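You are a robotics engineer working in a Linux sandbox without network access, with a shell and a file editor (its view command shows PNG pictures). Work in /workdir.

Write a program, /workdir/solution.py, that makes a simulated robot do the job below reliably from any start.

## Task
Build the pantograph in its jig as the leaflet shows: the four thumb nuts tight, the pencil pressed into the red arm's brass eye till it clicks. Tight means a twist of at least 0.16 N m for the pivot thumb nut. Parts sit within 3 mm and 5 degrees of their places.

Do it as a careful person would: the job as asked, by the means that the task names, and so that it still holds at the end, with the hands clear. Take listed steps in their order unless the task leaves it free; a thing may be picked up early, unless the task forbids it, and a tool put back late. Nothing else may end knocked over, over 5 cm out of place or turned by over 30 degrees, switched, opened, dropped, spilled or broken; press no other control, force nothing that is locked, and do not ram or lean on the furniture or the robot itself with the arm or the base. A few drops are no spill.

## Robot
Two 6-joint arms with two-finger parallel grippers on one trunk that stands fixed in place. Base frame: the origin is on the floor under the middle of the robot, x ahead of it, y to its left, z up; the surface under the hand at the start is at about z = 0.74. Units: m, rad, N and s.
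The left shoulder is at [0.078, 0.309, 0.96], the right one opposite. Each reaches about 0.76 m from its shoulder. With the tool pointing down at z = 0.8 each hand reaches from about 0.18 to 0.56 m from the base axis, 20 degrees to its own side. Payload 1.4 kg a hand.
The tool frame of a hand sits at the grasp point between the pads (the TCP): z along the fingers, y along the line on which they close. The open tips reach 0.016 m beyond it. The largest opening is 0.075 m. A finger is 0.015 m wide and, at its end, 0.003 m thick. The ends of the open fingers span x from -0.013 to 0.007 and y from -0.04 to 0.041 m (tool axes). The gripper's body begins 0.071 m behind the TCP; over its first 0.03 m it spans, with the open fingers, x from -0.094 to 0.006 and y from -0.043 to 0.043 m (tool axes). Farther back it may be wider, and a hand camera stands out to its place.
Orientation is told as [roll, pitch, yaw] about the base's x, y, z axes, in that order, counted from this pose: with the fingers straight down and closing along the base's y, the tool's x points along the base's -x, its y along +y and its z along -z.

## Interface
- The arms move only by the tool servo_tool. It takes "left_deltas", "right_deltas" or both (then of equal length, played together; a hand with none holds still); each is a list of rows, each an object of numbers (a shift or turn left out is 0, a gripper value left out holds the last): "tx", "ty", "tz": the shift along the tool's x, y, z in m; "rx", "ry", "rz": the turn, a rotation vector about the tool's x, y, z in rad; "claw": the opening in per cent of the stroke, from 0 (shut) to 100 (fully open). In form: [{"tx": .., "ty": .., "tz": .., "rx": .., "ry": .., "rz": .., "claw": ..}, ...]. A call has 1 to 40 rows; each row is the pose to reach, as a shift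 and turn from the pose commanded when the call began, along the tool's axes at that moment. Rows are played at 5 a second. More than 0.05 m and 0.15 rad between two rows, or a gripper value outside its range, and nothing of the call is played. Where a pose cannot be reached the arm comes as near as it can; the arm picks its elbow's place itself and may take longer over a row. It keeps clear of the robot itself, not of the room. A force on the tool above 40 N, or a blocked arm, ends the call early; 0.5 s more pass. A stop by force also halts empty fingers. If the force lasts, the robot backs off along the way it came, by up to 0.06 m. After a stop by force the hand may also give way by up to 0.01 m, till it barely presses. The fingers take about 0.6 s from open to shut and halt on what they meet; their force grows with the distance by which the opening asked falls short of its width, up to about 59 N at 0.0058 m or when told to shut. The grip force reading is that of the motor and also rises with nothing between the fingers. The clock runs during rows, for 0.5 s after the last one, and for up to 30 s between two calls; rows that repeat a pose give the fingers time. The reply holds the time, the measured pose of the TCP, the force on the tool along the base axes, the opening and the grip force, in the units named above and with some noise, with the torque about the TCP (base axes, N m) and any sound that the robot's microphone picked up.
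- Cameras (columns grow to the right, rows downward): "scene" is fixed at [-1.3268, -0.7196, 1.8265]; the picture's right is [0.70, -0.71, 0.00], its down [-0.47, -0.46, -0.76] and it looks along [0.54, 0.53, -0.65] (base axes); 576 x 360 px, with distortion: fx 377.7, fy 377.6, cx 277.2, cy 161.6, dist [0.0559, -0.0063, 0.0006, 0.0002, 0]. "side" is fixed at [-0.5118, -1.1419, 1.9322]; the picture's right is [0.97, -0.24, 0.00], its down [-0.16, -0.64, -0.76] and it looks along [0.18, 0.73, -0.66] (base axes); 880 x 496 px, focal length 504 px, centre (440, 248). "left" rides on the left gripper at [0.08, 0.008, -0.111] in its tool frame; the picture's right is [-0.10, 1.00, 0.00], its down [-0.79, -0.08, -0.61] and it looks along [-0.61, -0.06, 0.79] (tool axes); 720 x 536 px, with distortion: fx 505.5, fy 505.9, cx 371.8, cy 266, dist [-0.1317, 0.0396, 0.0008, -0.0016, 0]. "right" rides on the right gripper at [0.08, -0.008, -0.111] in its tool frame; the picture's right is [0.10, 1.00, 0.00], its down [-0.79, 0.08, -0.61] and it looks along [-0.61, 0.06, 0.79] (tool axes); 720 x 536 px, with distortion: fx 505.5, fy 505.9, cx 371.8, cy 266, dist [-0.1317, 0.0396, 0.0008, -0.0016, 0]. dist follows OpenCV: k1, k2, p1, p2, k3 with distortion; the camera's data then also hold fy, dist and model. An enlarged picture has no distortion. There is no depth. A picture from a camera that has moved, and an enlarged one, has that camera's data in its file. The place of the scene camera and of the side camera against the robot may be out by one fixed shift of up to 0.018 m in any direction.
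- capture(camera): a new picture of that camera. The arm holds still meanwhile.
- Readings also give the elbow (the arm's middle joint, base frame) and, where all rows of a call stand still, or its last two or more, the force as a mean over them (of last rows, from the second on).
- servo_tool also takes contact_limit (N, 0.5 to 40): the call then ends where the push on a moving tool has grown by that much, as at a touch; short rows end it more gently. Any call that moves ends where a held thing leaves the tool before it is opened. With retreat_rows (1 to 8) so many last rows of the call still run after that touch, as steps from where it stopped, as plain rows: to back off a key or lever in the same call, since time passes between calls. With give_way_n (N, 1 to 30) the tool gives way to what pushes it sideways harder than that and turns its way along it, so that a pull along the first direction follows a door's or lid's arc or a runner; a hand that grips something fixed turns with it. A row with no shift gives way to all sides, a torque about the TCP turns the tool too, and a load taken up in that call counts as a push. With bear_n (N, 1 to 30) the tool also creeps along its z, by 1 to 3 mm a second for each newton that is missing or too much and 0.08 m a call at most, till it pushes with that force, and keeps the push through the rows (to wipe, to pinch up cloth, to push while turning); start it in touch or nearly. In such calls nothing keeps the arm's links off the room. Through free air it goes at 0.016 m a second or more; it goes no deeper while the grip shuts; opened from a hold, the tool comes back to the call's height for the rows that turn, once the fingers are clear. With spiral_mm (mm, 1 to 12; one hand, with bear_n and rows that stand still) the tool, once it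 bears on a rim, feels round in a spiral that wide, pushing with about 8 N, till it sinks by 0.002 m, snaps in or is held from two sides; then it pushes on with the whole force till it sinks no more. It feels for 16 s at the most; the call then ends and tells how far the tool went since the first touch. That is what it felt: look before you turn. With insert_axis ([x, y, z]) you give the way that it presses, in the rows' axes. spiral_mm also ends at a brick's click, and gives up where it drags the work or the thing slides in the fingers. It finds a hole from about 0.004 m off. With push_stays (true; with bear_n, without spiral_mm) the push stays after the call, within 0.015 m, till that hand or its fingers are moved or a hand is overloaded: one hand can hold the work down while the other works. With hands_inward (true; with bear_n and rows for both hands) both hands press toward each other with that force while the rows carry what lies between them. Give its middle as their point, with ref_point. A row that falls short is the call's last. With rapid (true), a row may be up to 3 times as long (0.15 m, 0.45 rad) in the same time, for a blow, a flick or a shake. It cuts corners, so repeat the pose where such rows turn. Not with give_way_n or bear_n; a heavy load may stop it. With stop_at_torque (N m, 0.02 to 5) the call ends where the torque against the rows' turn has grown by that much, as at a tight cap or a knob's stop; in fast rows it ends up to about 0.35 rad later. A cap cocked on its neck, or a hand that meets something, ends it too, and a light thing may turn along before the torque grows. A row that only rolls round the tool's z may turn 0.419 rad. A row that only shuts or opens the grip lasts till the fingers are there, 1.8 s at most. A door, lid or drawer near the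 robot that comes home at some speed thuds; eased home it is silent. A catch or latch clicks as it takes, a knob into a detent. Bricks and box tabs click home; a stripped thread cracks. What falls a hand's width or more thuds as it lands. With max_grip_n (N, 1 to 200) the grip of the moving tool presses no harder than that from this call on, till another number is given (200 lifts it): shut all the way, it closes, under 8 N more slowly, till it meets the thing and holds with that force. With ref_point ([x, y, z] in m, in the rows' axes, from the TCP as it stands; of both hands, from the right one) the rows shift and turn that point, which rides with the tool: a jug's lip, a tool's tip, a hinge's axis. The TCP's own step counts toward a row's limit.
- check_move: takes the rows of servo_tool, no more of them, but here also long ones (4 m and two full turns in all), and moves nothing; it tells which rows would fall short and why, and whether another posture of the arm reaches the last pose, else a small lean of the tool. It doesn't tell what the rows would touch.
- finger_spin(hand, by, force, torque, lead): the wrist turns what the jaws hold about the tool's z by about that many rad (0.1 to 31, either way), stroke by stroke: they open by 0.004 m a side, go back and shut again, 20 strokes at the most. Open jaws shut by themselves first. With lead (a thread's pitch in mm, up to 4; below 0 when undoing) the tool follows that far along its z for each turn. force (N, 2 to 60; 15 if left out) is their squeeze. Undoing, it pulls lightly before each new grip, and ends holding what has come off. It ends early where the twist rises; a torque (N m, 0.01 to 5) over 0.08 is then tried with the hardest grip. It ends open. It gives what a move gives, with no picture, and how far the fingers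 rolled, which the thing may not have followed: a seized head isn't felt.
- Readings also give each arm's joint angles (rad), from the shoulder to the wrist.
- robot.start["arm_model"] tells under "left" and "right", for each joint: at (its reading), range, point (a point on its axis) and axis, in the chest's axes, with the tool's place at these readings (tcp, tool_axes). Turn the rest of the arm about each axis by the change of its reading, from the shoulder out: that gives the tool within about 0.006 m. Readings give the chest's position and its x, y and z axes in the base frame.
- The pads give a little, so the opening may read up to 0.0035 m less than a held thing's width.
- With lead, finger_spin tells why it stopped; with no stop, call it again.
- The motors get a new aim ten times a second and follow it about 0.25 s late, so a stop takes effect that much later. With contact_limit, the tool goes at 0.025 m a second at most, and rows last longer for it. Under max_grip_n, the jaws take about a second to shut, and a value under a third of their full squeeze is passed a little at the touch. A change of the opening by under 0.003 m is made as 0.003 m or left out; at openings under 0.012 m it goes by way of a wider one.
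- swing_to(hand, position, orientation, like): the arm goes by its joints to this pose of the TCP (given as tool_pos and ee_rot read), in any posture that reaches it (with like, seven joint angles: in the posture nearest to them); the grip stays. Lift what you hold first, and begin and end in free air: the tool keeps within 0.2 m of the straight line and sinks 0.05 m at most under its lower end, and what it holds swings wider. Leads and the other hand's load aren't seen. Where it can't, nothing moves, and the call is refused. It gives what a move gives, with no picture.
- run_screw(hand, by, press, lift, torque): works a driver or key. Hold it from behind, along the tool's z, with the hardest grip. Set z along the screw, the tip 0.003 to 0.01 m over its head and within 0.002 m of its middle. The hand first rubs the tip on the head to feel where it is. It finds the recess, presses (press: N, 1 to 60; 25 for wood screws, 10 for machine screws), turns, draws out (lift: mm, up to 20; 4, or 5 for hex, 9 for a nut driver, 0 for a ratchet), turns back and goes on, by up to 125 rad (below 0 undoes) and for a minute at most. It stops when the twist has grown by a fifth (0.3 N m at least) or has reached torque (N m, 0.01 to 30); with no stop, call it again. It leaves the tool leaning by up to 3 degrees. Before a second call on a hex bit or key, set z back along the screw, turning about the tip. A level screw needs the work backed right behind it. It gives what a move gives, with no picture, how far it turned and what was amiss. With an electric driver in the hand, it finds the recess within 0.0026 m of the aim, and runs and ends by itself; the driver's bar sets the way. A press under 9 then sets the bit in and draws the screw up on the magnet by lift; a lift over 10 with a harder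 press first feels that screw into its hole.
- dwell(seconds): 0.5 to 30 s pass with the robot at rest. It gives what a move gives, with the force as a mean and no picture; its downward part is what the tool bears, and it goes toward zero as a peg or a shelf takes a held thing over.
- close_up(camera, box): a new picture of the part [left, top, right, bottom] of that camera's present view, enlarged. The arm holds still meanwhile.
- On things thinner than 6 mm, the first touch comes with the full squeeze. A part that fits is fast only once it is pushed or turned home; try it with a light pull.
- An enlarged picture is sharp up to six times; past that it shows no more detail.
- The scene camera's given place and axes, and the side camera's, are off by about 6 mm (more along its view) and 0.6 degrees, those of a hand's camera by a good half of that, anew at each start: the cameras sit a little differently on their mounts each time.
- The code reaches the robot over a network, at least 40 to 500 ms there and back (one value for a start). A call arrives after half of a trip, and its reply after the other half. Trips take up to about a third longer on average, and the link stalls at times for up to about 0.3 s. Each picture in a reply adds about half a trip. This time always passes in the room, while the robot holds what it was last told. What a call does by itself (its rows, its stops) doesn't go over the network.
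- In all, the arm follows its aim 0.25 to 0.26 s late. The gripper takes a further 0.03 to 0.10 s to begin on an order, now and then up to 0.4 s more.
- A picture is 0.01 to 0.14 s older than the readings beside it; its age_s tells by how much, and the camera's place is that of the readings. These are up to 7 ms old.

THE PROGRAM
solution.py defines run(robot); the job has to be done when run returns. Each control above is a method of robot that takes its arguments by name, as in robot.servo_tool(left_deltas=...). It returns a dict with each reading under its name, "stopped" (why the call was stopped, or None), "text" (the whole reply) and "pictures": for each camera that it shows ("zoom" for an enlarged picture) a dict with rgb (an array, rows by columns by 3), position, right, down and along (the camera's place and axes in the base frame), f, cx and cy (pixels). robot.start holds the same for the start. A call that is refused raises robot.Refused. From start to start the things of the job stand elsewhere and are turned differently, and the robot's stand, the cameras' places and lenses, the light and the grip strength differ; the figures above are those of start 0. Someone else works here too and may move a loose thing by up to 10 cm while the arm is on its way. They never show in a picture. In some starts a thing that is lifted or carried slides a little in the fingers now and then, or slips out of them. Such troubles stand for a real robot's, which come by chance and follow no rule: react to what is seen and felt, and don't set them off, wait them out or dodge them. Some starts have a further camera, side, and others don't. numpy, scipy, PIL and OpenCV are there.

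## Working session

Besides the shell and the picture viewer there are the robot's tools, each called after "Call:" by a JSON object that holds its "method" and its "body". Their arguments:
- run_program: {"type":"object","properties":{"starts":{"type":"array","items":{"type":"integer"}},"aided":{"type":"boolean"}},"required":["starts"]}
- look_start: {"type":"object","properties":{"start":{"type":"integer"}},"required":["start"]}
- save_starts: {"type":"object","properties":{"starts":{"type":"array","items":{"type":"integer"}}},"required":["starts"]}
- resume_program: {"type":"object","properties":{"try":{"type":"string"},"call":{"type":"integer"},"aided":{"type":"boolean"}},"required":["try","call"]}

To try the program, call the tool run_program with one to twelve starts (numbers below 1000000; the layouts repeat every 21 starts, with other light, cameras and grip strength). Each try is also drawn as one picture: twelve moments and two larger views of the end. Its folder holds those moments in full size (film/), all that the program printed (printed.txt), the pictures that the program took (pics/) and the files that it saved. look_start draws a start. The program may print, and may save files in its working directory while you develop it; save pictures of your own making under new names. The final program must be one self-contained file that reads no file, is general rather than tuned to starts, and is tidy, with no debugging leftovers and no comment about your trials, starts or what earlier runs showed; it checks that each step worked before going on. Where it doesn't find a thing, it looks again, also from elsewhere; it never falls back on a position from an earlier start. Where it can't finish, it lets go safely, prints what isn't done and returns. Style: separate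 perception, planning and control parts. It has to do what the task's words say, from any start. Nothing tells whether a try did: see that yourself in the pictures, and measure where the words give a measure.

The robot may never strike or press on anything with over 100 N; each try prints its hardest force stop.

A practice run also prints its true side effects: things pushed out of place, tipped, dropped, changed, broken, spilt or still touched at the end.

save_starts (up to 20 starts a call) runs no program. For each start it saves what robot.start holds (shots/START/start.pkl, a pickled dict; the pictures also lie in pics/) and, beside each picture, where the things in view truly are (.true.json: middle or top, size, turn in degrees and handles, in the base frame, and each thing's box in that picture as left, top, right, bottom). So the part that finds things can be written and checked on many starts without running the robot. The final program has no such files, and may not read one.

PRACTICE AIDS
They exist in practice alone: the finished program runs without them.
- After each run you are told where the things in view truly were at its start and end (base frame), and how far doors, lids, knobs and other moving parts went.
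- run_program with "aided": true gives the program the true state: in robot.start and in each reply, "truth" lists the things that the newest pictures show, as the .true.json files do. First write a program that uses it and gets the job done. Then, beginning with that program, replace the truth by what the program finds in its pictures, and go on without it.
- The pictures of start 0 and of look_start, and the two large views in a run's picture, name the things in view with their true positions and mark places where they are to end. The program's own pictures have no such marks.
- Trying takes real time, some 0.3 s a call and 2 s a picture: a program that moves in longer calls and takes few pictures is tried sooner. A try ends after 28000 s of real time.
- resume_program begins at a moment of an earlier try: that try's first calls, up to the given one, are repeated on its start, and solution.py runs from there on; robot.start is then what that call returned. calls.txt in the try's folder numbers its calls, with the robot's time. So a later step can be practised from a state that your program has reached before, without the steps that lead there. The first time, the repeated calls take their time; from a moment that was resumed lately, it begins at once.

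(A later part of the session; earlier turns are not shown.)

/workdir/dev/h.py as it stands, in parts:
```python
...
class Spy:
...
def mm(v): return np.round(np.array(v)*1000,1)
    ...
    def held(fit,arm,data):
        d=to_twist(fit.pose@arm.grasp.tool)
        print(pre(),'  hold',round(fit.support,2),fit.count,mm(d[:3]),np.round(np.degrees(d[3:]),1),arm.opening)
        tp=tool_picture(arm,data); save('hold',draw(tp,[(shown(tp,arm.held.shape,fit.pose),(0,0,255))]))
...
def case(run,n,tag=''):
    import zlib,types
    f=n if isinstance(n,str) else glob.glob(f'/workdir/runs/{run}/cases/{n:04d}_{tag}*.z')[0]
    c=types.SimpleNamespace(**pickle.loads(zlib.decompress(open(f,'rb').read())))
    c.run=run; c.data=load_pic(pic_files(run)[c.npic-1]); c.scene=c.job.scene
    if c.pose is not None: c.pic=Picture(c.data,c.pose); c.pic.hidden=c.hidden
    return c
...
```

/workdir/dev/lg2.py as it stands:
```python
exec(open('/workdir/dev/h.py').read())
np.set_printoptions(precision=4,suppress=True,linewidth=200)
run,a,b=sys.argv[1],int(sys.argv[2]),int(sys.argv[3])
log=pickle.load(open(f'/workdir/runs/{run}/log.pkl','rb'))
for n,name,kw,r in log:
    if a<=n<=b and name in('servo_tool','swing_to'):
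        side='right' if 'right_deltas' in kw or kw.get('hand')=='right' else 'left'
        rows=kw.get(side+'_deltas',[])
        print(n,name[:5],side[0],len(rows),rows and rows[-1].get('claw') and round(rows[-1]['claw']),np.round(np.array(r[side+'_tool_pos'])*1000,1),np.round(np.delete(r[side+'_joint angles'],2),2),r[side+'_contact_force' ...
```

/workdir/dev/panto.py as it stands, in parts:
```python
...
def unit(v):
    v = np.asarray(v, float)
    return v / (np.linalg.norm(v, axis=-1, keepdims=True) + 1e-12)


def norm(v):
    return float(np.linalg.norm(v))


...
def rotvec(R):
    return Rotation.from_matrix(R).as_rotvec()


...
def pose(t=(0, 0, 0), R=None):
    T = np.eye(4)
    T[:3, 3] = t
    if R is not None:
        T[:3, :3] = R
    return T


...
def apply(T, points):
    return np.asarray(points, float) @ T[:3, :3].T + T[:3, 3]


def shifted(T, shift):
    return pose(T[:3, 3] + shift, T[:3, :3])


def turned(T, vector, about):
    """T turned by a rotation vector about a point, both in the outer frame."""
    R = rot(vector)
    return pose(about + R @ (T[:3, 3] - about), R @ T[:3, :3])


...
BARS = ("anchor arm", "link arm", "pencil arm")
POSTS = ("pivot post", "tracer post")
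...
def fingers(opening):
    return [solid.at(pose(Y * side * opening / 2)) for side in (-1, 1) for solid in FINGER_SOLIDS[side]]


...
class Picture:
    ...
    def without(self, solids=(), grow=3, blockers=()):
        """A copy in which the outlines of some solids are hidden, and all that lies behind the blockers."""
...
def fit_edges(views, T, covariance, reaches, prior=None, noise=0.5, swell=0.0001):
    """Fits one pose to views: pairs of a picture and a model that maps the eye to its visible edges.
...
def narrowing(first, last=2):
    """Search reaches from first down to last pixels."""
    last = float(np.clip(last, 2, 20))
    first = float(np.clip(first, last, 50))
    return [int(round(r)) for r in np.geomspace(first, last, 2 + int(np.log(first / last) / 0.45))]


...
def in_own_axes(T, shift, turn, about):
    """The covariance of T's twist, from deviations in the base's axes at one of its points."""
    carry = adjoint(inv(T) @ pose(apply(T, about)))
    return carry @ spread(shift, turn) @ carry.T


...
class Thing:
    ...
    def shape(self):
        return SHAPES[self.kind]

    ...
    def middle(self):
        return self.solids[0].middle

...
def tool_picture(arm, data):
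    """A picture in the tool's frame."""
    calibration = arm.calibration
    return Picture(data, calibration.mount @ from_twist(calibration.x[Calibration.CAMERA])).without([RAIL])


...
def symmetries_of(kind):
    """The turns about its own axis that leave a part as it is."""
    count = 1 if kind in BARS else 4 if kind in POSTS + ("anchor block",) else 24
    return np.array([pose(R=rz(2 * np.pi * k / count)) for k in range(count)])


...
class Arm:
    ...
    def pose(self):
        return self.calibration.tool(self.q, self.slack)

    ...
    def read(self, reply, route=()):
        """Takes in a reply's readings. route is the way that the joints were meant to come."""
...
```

```bash
cd /workdir; grep prepared runs/049_start56/printed.txt | sed 's/np.float64//g'; dev/pl 049_start56 '1,200p' 140 | grep -v "hold\|seated\|work\|prepared\|nofix" | head -30; python dev/lg2.py 049_start56 175 196; for s in 54 55 57 58 59 60 61 62 65 67 69; do grep prepared runs/049_start$s/printed.txt | sed 's/np.float64//g' | python -c "
import sys,re
from collections import Counter
l=sys.stdin.read(); print($s,l[:12],dict(Counter(re.findall(r\"\('([a-z ]+)'\",l))))"; done
```

```text
[53 110s] prepared [380.2  80.2 760. ] yaw -1 tilt 0.0 [('tracer p', (0.71), 43, -21), ('thumb nu', (0.77), 31, -18), ('thumb nu', (0.77), 45, -18), ('post hol', (0.69), 55, -26), ('pencil i', (0.69), 56, -37), ('anchor b', (0.83), 63, -35), ('pivot po', (0.81), 45, -30), ('thumb nu', (0.71), 39, -31), ('thumb nu', (0.74), 43, -36), ('pivot po', (0.71), 56, -16), ('pivot po', (0.75), 63, -6), ('link arm', 0.64, 46, 40), ('link arm', 0.69, 50, 48), ('pencil a', 0.85, 48, 44), ('anchor a', 0.91, 45, 37)]
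[17 29s] survey
[53 110s] STEP far
[57 121s]  pick pivot post 0.77 right final 4.2 0.006  [ 445 -303  790] L47 y-1 -> [590  75 794] L46 y29 
[60 131s]   measure pivot post 0.86 81 [ 1.8 -0.4 -1.3] [ 452.9 -303.5  738.5] yaw 58 tilt 1.4
[78 157s] STEP left
[80 162s]  pick pivot post 0.7 right final 4.1 0.006  [629 -63 790] L46 y0 -> [486 165 794] L46 y59 
[83 168s]   measure pivot post 0.83 57 [-1.3 -2.5 -1.7] [632.5 -65.7 738.2] yaw 29 tilt 2.2
[104 195s] STEP right
[106 202s]  pick pivot post 0.67 right RELAY 9.8 0.018  [ 556 -168  758] L21 y84 -> [408   7 778] L20 y29 lying
[110 209s]   measure pivot post 0.68 77 [-0.6  1.2 -1.4] [ 558.2 -143.4  747.6] yaw 107 tilt 90.7
[125 240s]  pick pivot post 0.77 left final 6.0 0.006  [385  -7 779] L42 y-149 -> [476 -11 790] L48 y-1 lying
[129 244s]   measure pivot post 0.92 80 [ 0.1  0.2 -0.1] [424.8  16.2 768.7] yaw 15 tilt 90.8
[172 308s] STEP anchor
[176 320s]  pick anchor block 0.71 right final 5.0 0.006  [ 635 -350  787] L47 y-59 -> [381 255 791] L46 y74 
[179 327s]   measure anchor block 0.79 132 [-6.7 -0.  -1.2] [ 631.4 -354.3  739.1] yaw 44 tilt 0.5
[207 362s] STEP tracer
[209 370s]  pick tracer post 0.65 right final 3.6 0.006  [ 449 -201  772] L13 y21 -> [380  75 794] L50 y89 lying
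[213 374s]   measure tracer post 0.49 85 [-0.5  0.3 -2.3] [ 408.4 -214.5  742. ] yaw 38 tilt 64.0
tracer: the tracer post is not where it was
[213 374s] REGROUP [('right', None, 0.0177)]
[214 376s] STEP tracer
[216 379s]  pick tracer post 0.6 right RELAY 9.1 0.018  [ 423 -211  758] L9 y21 -> [399  -5 778] L10 y59 lying
[220 385s]   measure tracer post 0.92 80 [ 0.1 -0.4 -1.6] [ 407.7 -216.6  747.8] yaw 138 tilt 90.5
[237 414s]  pick tracer post 0.67 left final 5.8 0.006  [413  19 779] L33 y59 -> [370  80 788] L58 y-1 lying
[241 418s]   measure tracer post 0.74 85 [-0.3  0.3 -0.2] [390.  -18.6 769. ] yaw -63 tilt 91.1
RESULT 453s {'tracer': 1} undone ['yellow arm', 'lower link', 'red arm', 'upper link', 'far nut', 'left nut', 'right nut', 'tracer nut', 'pe
175 servo r 20 100 [ 614.9 -332.2  833.9] [-0.06  1.16  0.61  1.03  1.66  0.44] [4.3, -0.1, -0.2] 0.075 
177 servo r 17 24 [ 653.8 -342.1  839.9] [0.05 1.04 0.94 0.62 2.24 0.97] [1.0, 0.3, 1.2] 0.018 
178 servo r 3 None [ 652.4 -346.3  814.1] [0.05 1.07 1.   0.54 2.24 0.97] [0.0, 0.4, 1.3] 0.018 
180 servo r 1 None [ 650.1 -345.   814.8] [0.05 1.07 1.   0.56 2.24 0.98] [0.0, -0.4, 0.4] 0.018 
181 servo r 3 None [ 653.8 -340.2  801. ] [0.06 1.1  0.99 0.53 2.25 1.01] [-2.1, -0.9, 2.9] 0.018 
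182 servo r 1 None [ 652.  -342.2  802. ] [0.06 1.1  0.99 0.54 2.26 1.01] [-2.1, 0.0, -0.4] 0.018 
183 servo r 5 None [ 649.1 -342.9  793.7] [0.06 1.12 0.99 0.54 2.26 1.01] [-3.6, -0.7, 1.1] 0.018 
184 servo r 1 0.0 [ 649.  -342.9  793.6] [0.06 1.12 0.99 0.54 2.26 1.01] [-4.9, -1.6, 2.4] 0.005 
185 servo r 6 None [ 641.9 -344.1  823.3] [0.05 1.07 0.94 0.68 2.24 1.01] [-1.5, 0.3, -4.1] 0.005 
186 servo r 29 None [369.9 260.  832.6] [ 1.01  1.08  0.95  0.31  1.34 -0.14] [0.5, 1.2, -0.5] 0.005 
189 servo r 4 None [376.4 259.6 830.6] [ 1.01  1.02  1.15  0.06  1.34 -0.15] [2.7, 5.9, -1.2] 0.005 
192 servo r 4 None [374.6 264.2 828.1] [ 1.01  1.03  1.16  0.03  1.34 -0.14] [-3.2, -6.7, 1.8] 0.005 
193 servo r 1 None [380.1 265.3 831.2] [ 1.01  1.03  1.16  0.01  1.35 -0.15] [0.2, 0.3, -0.9] 0.005 
194 servo r 1 None [379.5 265.8 831.3] [ 1.01  1.03  1.16  0.01  1.35 -0.15] [0.8, 0.5, -1.7] 0.005 
195 servo r 1 None [379.2 265.9 831.3] [ 1.01  1.03  1.16  0.01  1.35 -0.15] [1.9, 1.4, -1.5] 0.005 
196 servo r 1 None [378.3 265.8 831.3] [ 1.01  1.03  1.16  0.01  1.34 -0.15] [-1.4, -2.8, -1.1] 0.005 
54 [73 152s] pr {'tracer p': 1, 'pivot po': 3, 'thumb nu': 4, 'post hol': 1, 'pencil i': 1, 'anchor a': 1, 'link arm': 2, 'pencil a': 1, 'anchor b': 1}
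55 [75 168s] pr {'anchor b': 1, 'pivot po': 3, 'thumb nu': 4, 'post hol': 1, 'pencil i': 1, 'tracer p': 1, 'link arm': 1, 'pencil a': 1, 'anchor a': 1}
57 [53 124s] pr {'anchor b': 1, 'tracer p': 1, 'pivot po': 3, 'thumb nu': 4, 'post hol': 1, 'pencil i': 1, 'anchor a': 1, 'link arm': 2, 'pencil a': 1}
58 [73 175s] pr {'pencil i': 1, 'pivot po': 4, 'thumb nu': 4, 'post hol': 1, 'tracer p': 1, 'anchor b': 1, 'anchor a': 1, 'link arm': 2, 'pencil a': 1}
59 [55 116s] pr {'pencil i': 1, 'anchor b': 1, 'pivot po': 3, 'post hol': 1, 'thumb nu': 4, 'link arm': 2, 'pencil a': 1, 'tracer p': 1, 'anchor a': 1}
60 [53 126s] pr {'anchor b': 1, 'pivot po': 3, 'thumb nu': 4, 'post hol': 1, 'pencil i': 1, 'tracer p': 1, 'link arm': 2, 'anchor a': 1, 'pencil a': 1}
61 [61 144s] pr {'pencil i': 1, 'pivot po': 3, 'thumb nu': 4, 'post hol': 1, 'tracer p': 1, 'link arm': 2, 'pencil a': 1, 'anchor a': 1, 'anchor b': 1}
62 [35 71s] pre {'tracer p': 1, 'pivot po': 3, 'thumb nu': 4, 'post hol': 1, 'pencil i': 1, 'anchor b': 1, 'anchor a': 1, 'link arm': 2, 'pencil a': 1}
65 [53 110s] pr {'tracer p': 1, 'thumb nu': 4, 'post hol': 1, 'pencil i': 1, 'anchor b': 1, 'pivot po': 3, 'anchor a': 1, 'link arm': 2, 'pencil a': 1}
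67 [53 117s] pr {'pencil i': 1, 'thumb nu': 4, 'post hol': 1, 'pivot po': 4, 'tracer p': 1, 'anchor b': 1, 'link arm': 2, 'pencil a': 1, 'anchor a': 1}
69 [35 72s] pre {'pivot po': 3, 'thumb nu': 4, 'post hol': 1, 'pencil i': 1, 'anchor b': 1, 'tracer p': 1, 'anchor a': 1, 'link arm': 2, 'pencil a': 1}
```

```bash
cd /workdir; cat > dev/tk.py <<'EOF'
"""Where the scene believed things of a kind to be, by checkpoint; and crops of the film."""
exec(open('/workdir/dev/h.py').read())
run=sys.argv[1]
for f in sorted(glob.glob(f'/workdir/runs/{run}/cases/*_search.z')):
    c=case(run,f); print(c.n,c.caller,[mm(t.middle[:2]).round().tolist() for t in c.scene.things if sys.argv[2] in t.kind],end='; ')
EOF
python dev/tk.py 049_start56 "pencil in"; ls runs/049_start56/film; python - <<'EOF'
import cv2,glob,numpy as np
fs=sorted(glob.glob('/workdir/runs/049_start56/film/*.png'))
ims=[cv2.imread(f) for f in fs]; print(ims[0].shape)
h,w=ims[0].shape[:2]
ims=[cv2.resize(i,(450,int(450*h/w))) for i in ims]
cv2.imwrite('/workdir/m1.png',np.vstack([np.hstack(ims[k:k+4]) for k in (0,4,8)]))
EOF
```

```text
19 survey []; 21 survey []; 23 survey [[558.0, -372.0]]; 25 survey [[557.0, -371.0]]; 27 survey [[557.0, -371.0]]; 31 survey [[557.0, -371.0]]; 33 survey [[557.0, -371.0]]; 35 survey [[557.0, -371.0]]; 39 survey [[557.0, -371.0]]; 41 survey [[557.0, -371.0]]; 43 survey [[557.0, -371.0]]; 45 survey [[557.0, -371.0]]; 47 survey [[557.0, -371.0]]; 51 survey [[557.0, -371.0]]; 53 survey [[557.0, -371.0]]; 57 inspect [[557.0, -371.0]]; 80 inspect [[557.0, -371.0]]; 106 inspect [[557.0, -371.0]]; 125 inspect [[557.0, -371.0]]; 176 inspect [[557.0, -371.0]]; 209 inspect [[557.0, -371.0], [589.0, -373.0]]; 216 inspect [[557.0, -371.0], [589.0, -373.0]]; 237 inspect [[557.0, -371.0], [589.0, -373.0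]]; 00_0s.png
01_26s.png
02_48s.png
03_73s.png
04_100s.png
05_130s.png
06_162s.png
07_192s.png
08_244s.png
09_305s.png
10_362s.png
11_453s.png
(400, 640, 3)
```

View /workdir/m1.png

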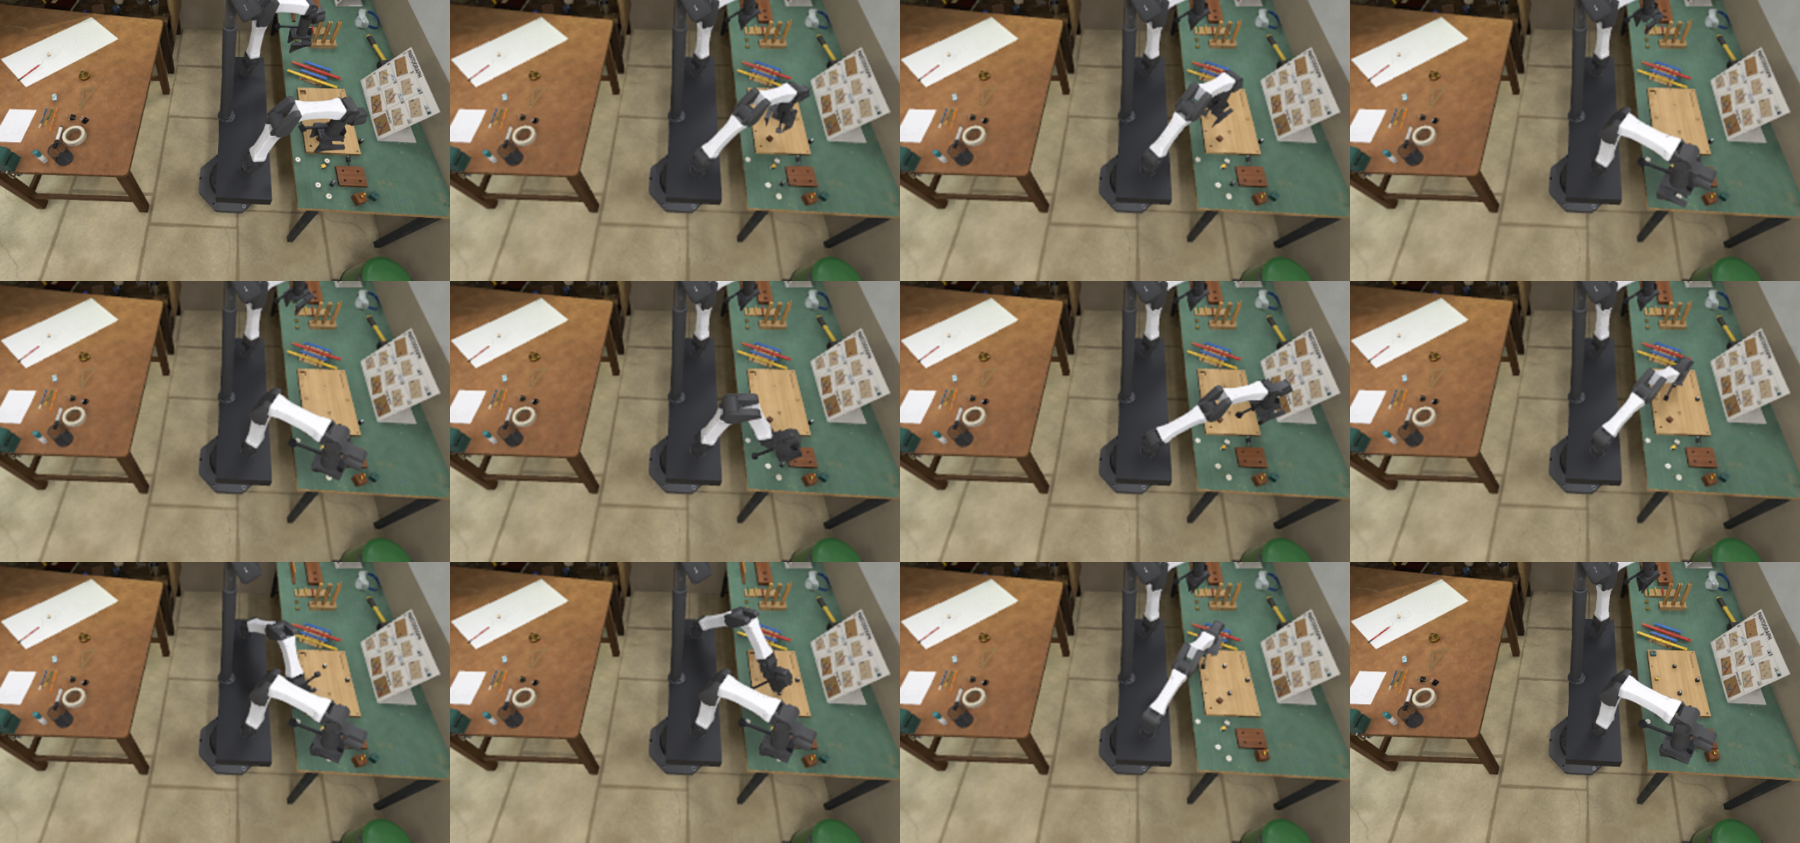

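```bash
cd /workdir; cat > dev/h4.py <<'EOF'
"""near against far hold fits: h4.py glob part parts"""
exec(open('/workdir/dev/h.py').read())
def both(arm, data):
    shape, hold, grasp = arm.held.shape, arm.hold, arm.grasp
    pads = fingers(grasp.width + 0.0008)
    picture = tool_picture(arm, data).without(pads if arm.held.kind in POSTS else (), 4, pads)
    pad = apply(hold, grasp.point)
    across = hold[:3, 0] if arm.held.kind in BARS else unit(np.cross(Y, pad - picture.eye))
    scale = picture.scale(hold[:3, 3])
    def fit_from(slide, swing, shift, turn):
        covariance = in_own_axes(hold, (shift, 0.0004, shift), (0.008, turn, 0.008), grasp.point)
        covariance[5, 5] += (0.12 * grasp.round * (len(symmetries_of(arm.held.kind)) == 4)) ** 2
        guess = shifted(turned(hold, Y * swing, pad), across * slide)
        return fit_edges([(picture, shape.edges)], guess, covariance, narrowing(0.004 * scale, 3 * shape.roughness * scale), hold)
    near = fit_from(0, 0, 0.0015, 0.05)
    swings = (0,) if near.support > 0.7 else (0, -0.2, 0.2, -0.4, 0.4)
    far = max((fit_from(slide, swing, 0.004, 0.2) for slide in np.linspace(-0.01, 0.01, 5) for swing in swings), key=lambda fit: fit.merit)
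    return near,far
for R in sorted(glob.glob('/workdir/runs/'+sys.argv[1]))[int(sys.argv[2])::int(sys.argv[3])]:
    run=R.split('/')[-1]; last=None
    for f in sorted(glob.glob(R+'/cases/*_held.z')):
        c=case(run,f); arm=c.arm
        same=last is not None and np.allclose(last,arm.taken_at); last=arm.taken_at
        near,far=both(arm,c.data)
        d=lambda fit:(mm(apply(fit.pose,arm.grasp.point)-apply(arm.hold,arm.grasp.point))[::2],round(np.degrees(rotvec(fit.pose[:3,:3]@arm.hold[:3,:3].T)[1])))
        tip=norm(apply(far.pose,0*Z)-apply(near.pose,0*Z))
        if far.merit>1.1*near.merit and tip>0.002 or near.support<0.6:
            print(run,c.n,'+' if same else ' ',arm.held.kind,f'w{arm.grasp.width*1000:.0f}',round(near.support,2),near.count,*d(near),'|',round(far.support,2),far.count,*d(far),'| tip',round(tip*1000,1),'TAKEN'*int(far.merit > 1.1 * near.merit and far.support > min(0.78, near.support + 0.22)),flush=True)
EOF
export OMP_NUM_THREADS=1; (python dev/h4.py '04[79]_*' 0 2 > /tmp/a0 & python dev/h4.py '04[79]_*' 1 2 > /tmp/a1; wait); cat /tmp/a0 /tmp/a1 | sort; ls runs/04[79]_*/cases/*_held.z | wc -l
```

```text
047_start33 215 + tracer post w6 0.71 48 [ 0.3 -0.2] -2 | 0.92 63 [-0.9  1.3] -9 | tip 7.6 TAKEN
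047_start33 318 + anchor arm w18 0.57 75 [-0.1 -1.3] 2 | 0.89 75 [-0.5  0.4] 3 | tip 1.2 TAKEN
047_start33 584   link arm w18 0.65 77 [0.6 0.3] 2 | 0.89 77 [0.1 4.6] -1 | tip 2.9 TAKEN
047_start34 200   pivot post w18 0.62 51 [0.2 0.4] 4 | 0.83 47 [ 0.6 -1. ] -3 | tip 3.0 TAKEN
047_start34 203 + pivot post w18 0.56 52 [0.1 0.9] 2 | 0.7 53 [-1.4  0.4] -3 | tip 3.8 
047_start34 305 + pivot post w18 0.7 51 [ 0.5 -0.6] 0 | 0.79 51 [-2.6  2.1] 9 | tip 2.5 TAKEN
047_start34 337   pivot post w18 0.42 56 [ 0.4 -1.9] 1 | 0.89 56 [ 6.4 -8.7] -13 | tip 5.3 TAKEN
047_start34 402   tracer post w6 1.0 8 [ 0.1 -0. ] -1 | 0.8 22 [-3.6  4. ] 5 | tip 6.9 TAKEN
047_start34 405 + tracer post w6 0.79 18 [-1.3 -0.5] 0 | 0.89 34 [-6.6  2.5] 10 | tip 8.8 TAKEN
047_start34 417 + tracer post w6 0.68 25 [ 0.4 -0.5] 0 | 0.87 36 [-5.1 -6.8] 8 | tip 2.5 TAKEN
047_start34 454   anchor arm w18 0.52 45 [-0.5 -1.1] -2 | 0.9 44 [ 6.4 -2.1] -2 | tip 7.0 TAKEN
047_start34 540 + link arm w18 0.59 112 [-1.   0.3] 1 | 0.67 112 [ 4.8 -2.8] 1 | tip 6.6 
047_start34 84   pivot post w18 0.62 54 [0.6 0.4] 2 | 0.71 59 [1.7 2.6] -9 | tip 4.9 
047_start36 179   tracer post w6 0.78 11 [0.  0.1] -2 | 0.59 44 [1.4 2. ] 12 | tip 13.5 
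047_start36 189 + tracer post w6 0.82 17 [-0.1  0.5] 1 | 0.75 34 [1.2 7.9] 3 | tip 9.2 
047_start36 226 + tracer post w18 0.47 53 [ 0.4 -0.4] -1 | 0.9 55 [ 5.5 -2.5] -16 | tip 3.1 TAKEN
047_start36 241 + tracer post w18 0.51 64 [1.  0.1] -5 | 0.82 60 [-1.3 -4.8] -44 | tip 21.3 TAKEN
047_start37 226   tracer post w6 0.92 12 [-0.7  0.3] 0 | 0.97 28 [-2.5  0.2] 6 | tip 3.8 TAKEN
047_start37 249 + tracer post w6 0.83 19 [-0.4  0.2] 1 | 0.64 41 [2.7 1.2] 5 | tip 6.4 
047_start38 437 + tracer post w6 0.49 19 [-0.2 -0. ] 0 | 0.72 39 [1.3 2.9] 5 | tip 6.4 TAKEN
047_start38 482   tracer post w18 0.68 49 [-0.7  0.5] -1 | 0.79 54 [1.2 3. ] -13 | tip 4.0 TAKEN
047_start38 485 + tracer post w18 0.56 52 [ 0.3 -0.4] -1 | 0.66 52 [ 0.9 -1.2] -1 | tip 0.9 
047_start40 147 + pivot post w6 1.0 13 [-0.1  0.7] -1 | 1.0 17 [-10.   -5.7] 0 | tip 11.4 TAKEN
047_start40 315   link arm w18 0.26 112 [ 0.5 -0.1] -1 | 0.79 112 [0.7 4.4] 8 | tip 8.9 TAKEN
047_start40 55 + pivot post w18 0.52 63 [ 0.3 -0.5] 0 | 0.83 59 [-3.8 -4. ] 6 | tip 5.5 TAKEN
047_start46 53 + pivot post w18 0.57 65 [-0.  -0.8] 2 | 0.75 77 [ 0.5 -0. ] 11 | tip 3.9 
047_start48 113   pivot post w6 0.81 58 [-2.4  2.3] 1 | 0.94 58 [-4.4  7.2] 2 | tip 4.7 TAKEN
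049_start55 382   tracer post w18 0.78 42 [0.9 1.2] 0 | 0.75 58 [2. 6.] 19 | tip 12.9 
049_start56 137   pivot post w6 0.23 47 [ 0.8 -0.3] 1 | 0.96 61 [6.8 6.6] -1 | tip 9.5 TAKEN
049_start57 192 + tracer post w6 0.61 59 [-0.2  0.2] 0 | 0.83 60 [ 7.5 -1.6] -23 | tip 10.7 TAKEN
049_start58 226   tracer post w6 0.48 55 [2.4 0.1] -4 | 0.94 59 [4.7 0.7] -1 | tip 4.2 TAKEN
049_start67 220   tracer post w6 0.61 60 [ 2.1 -0.1] 3 | 0.9 59 [ 4.5 -0. ] 0 | tip 2.7 TAKEN
516
```

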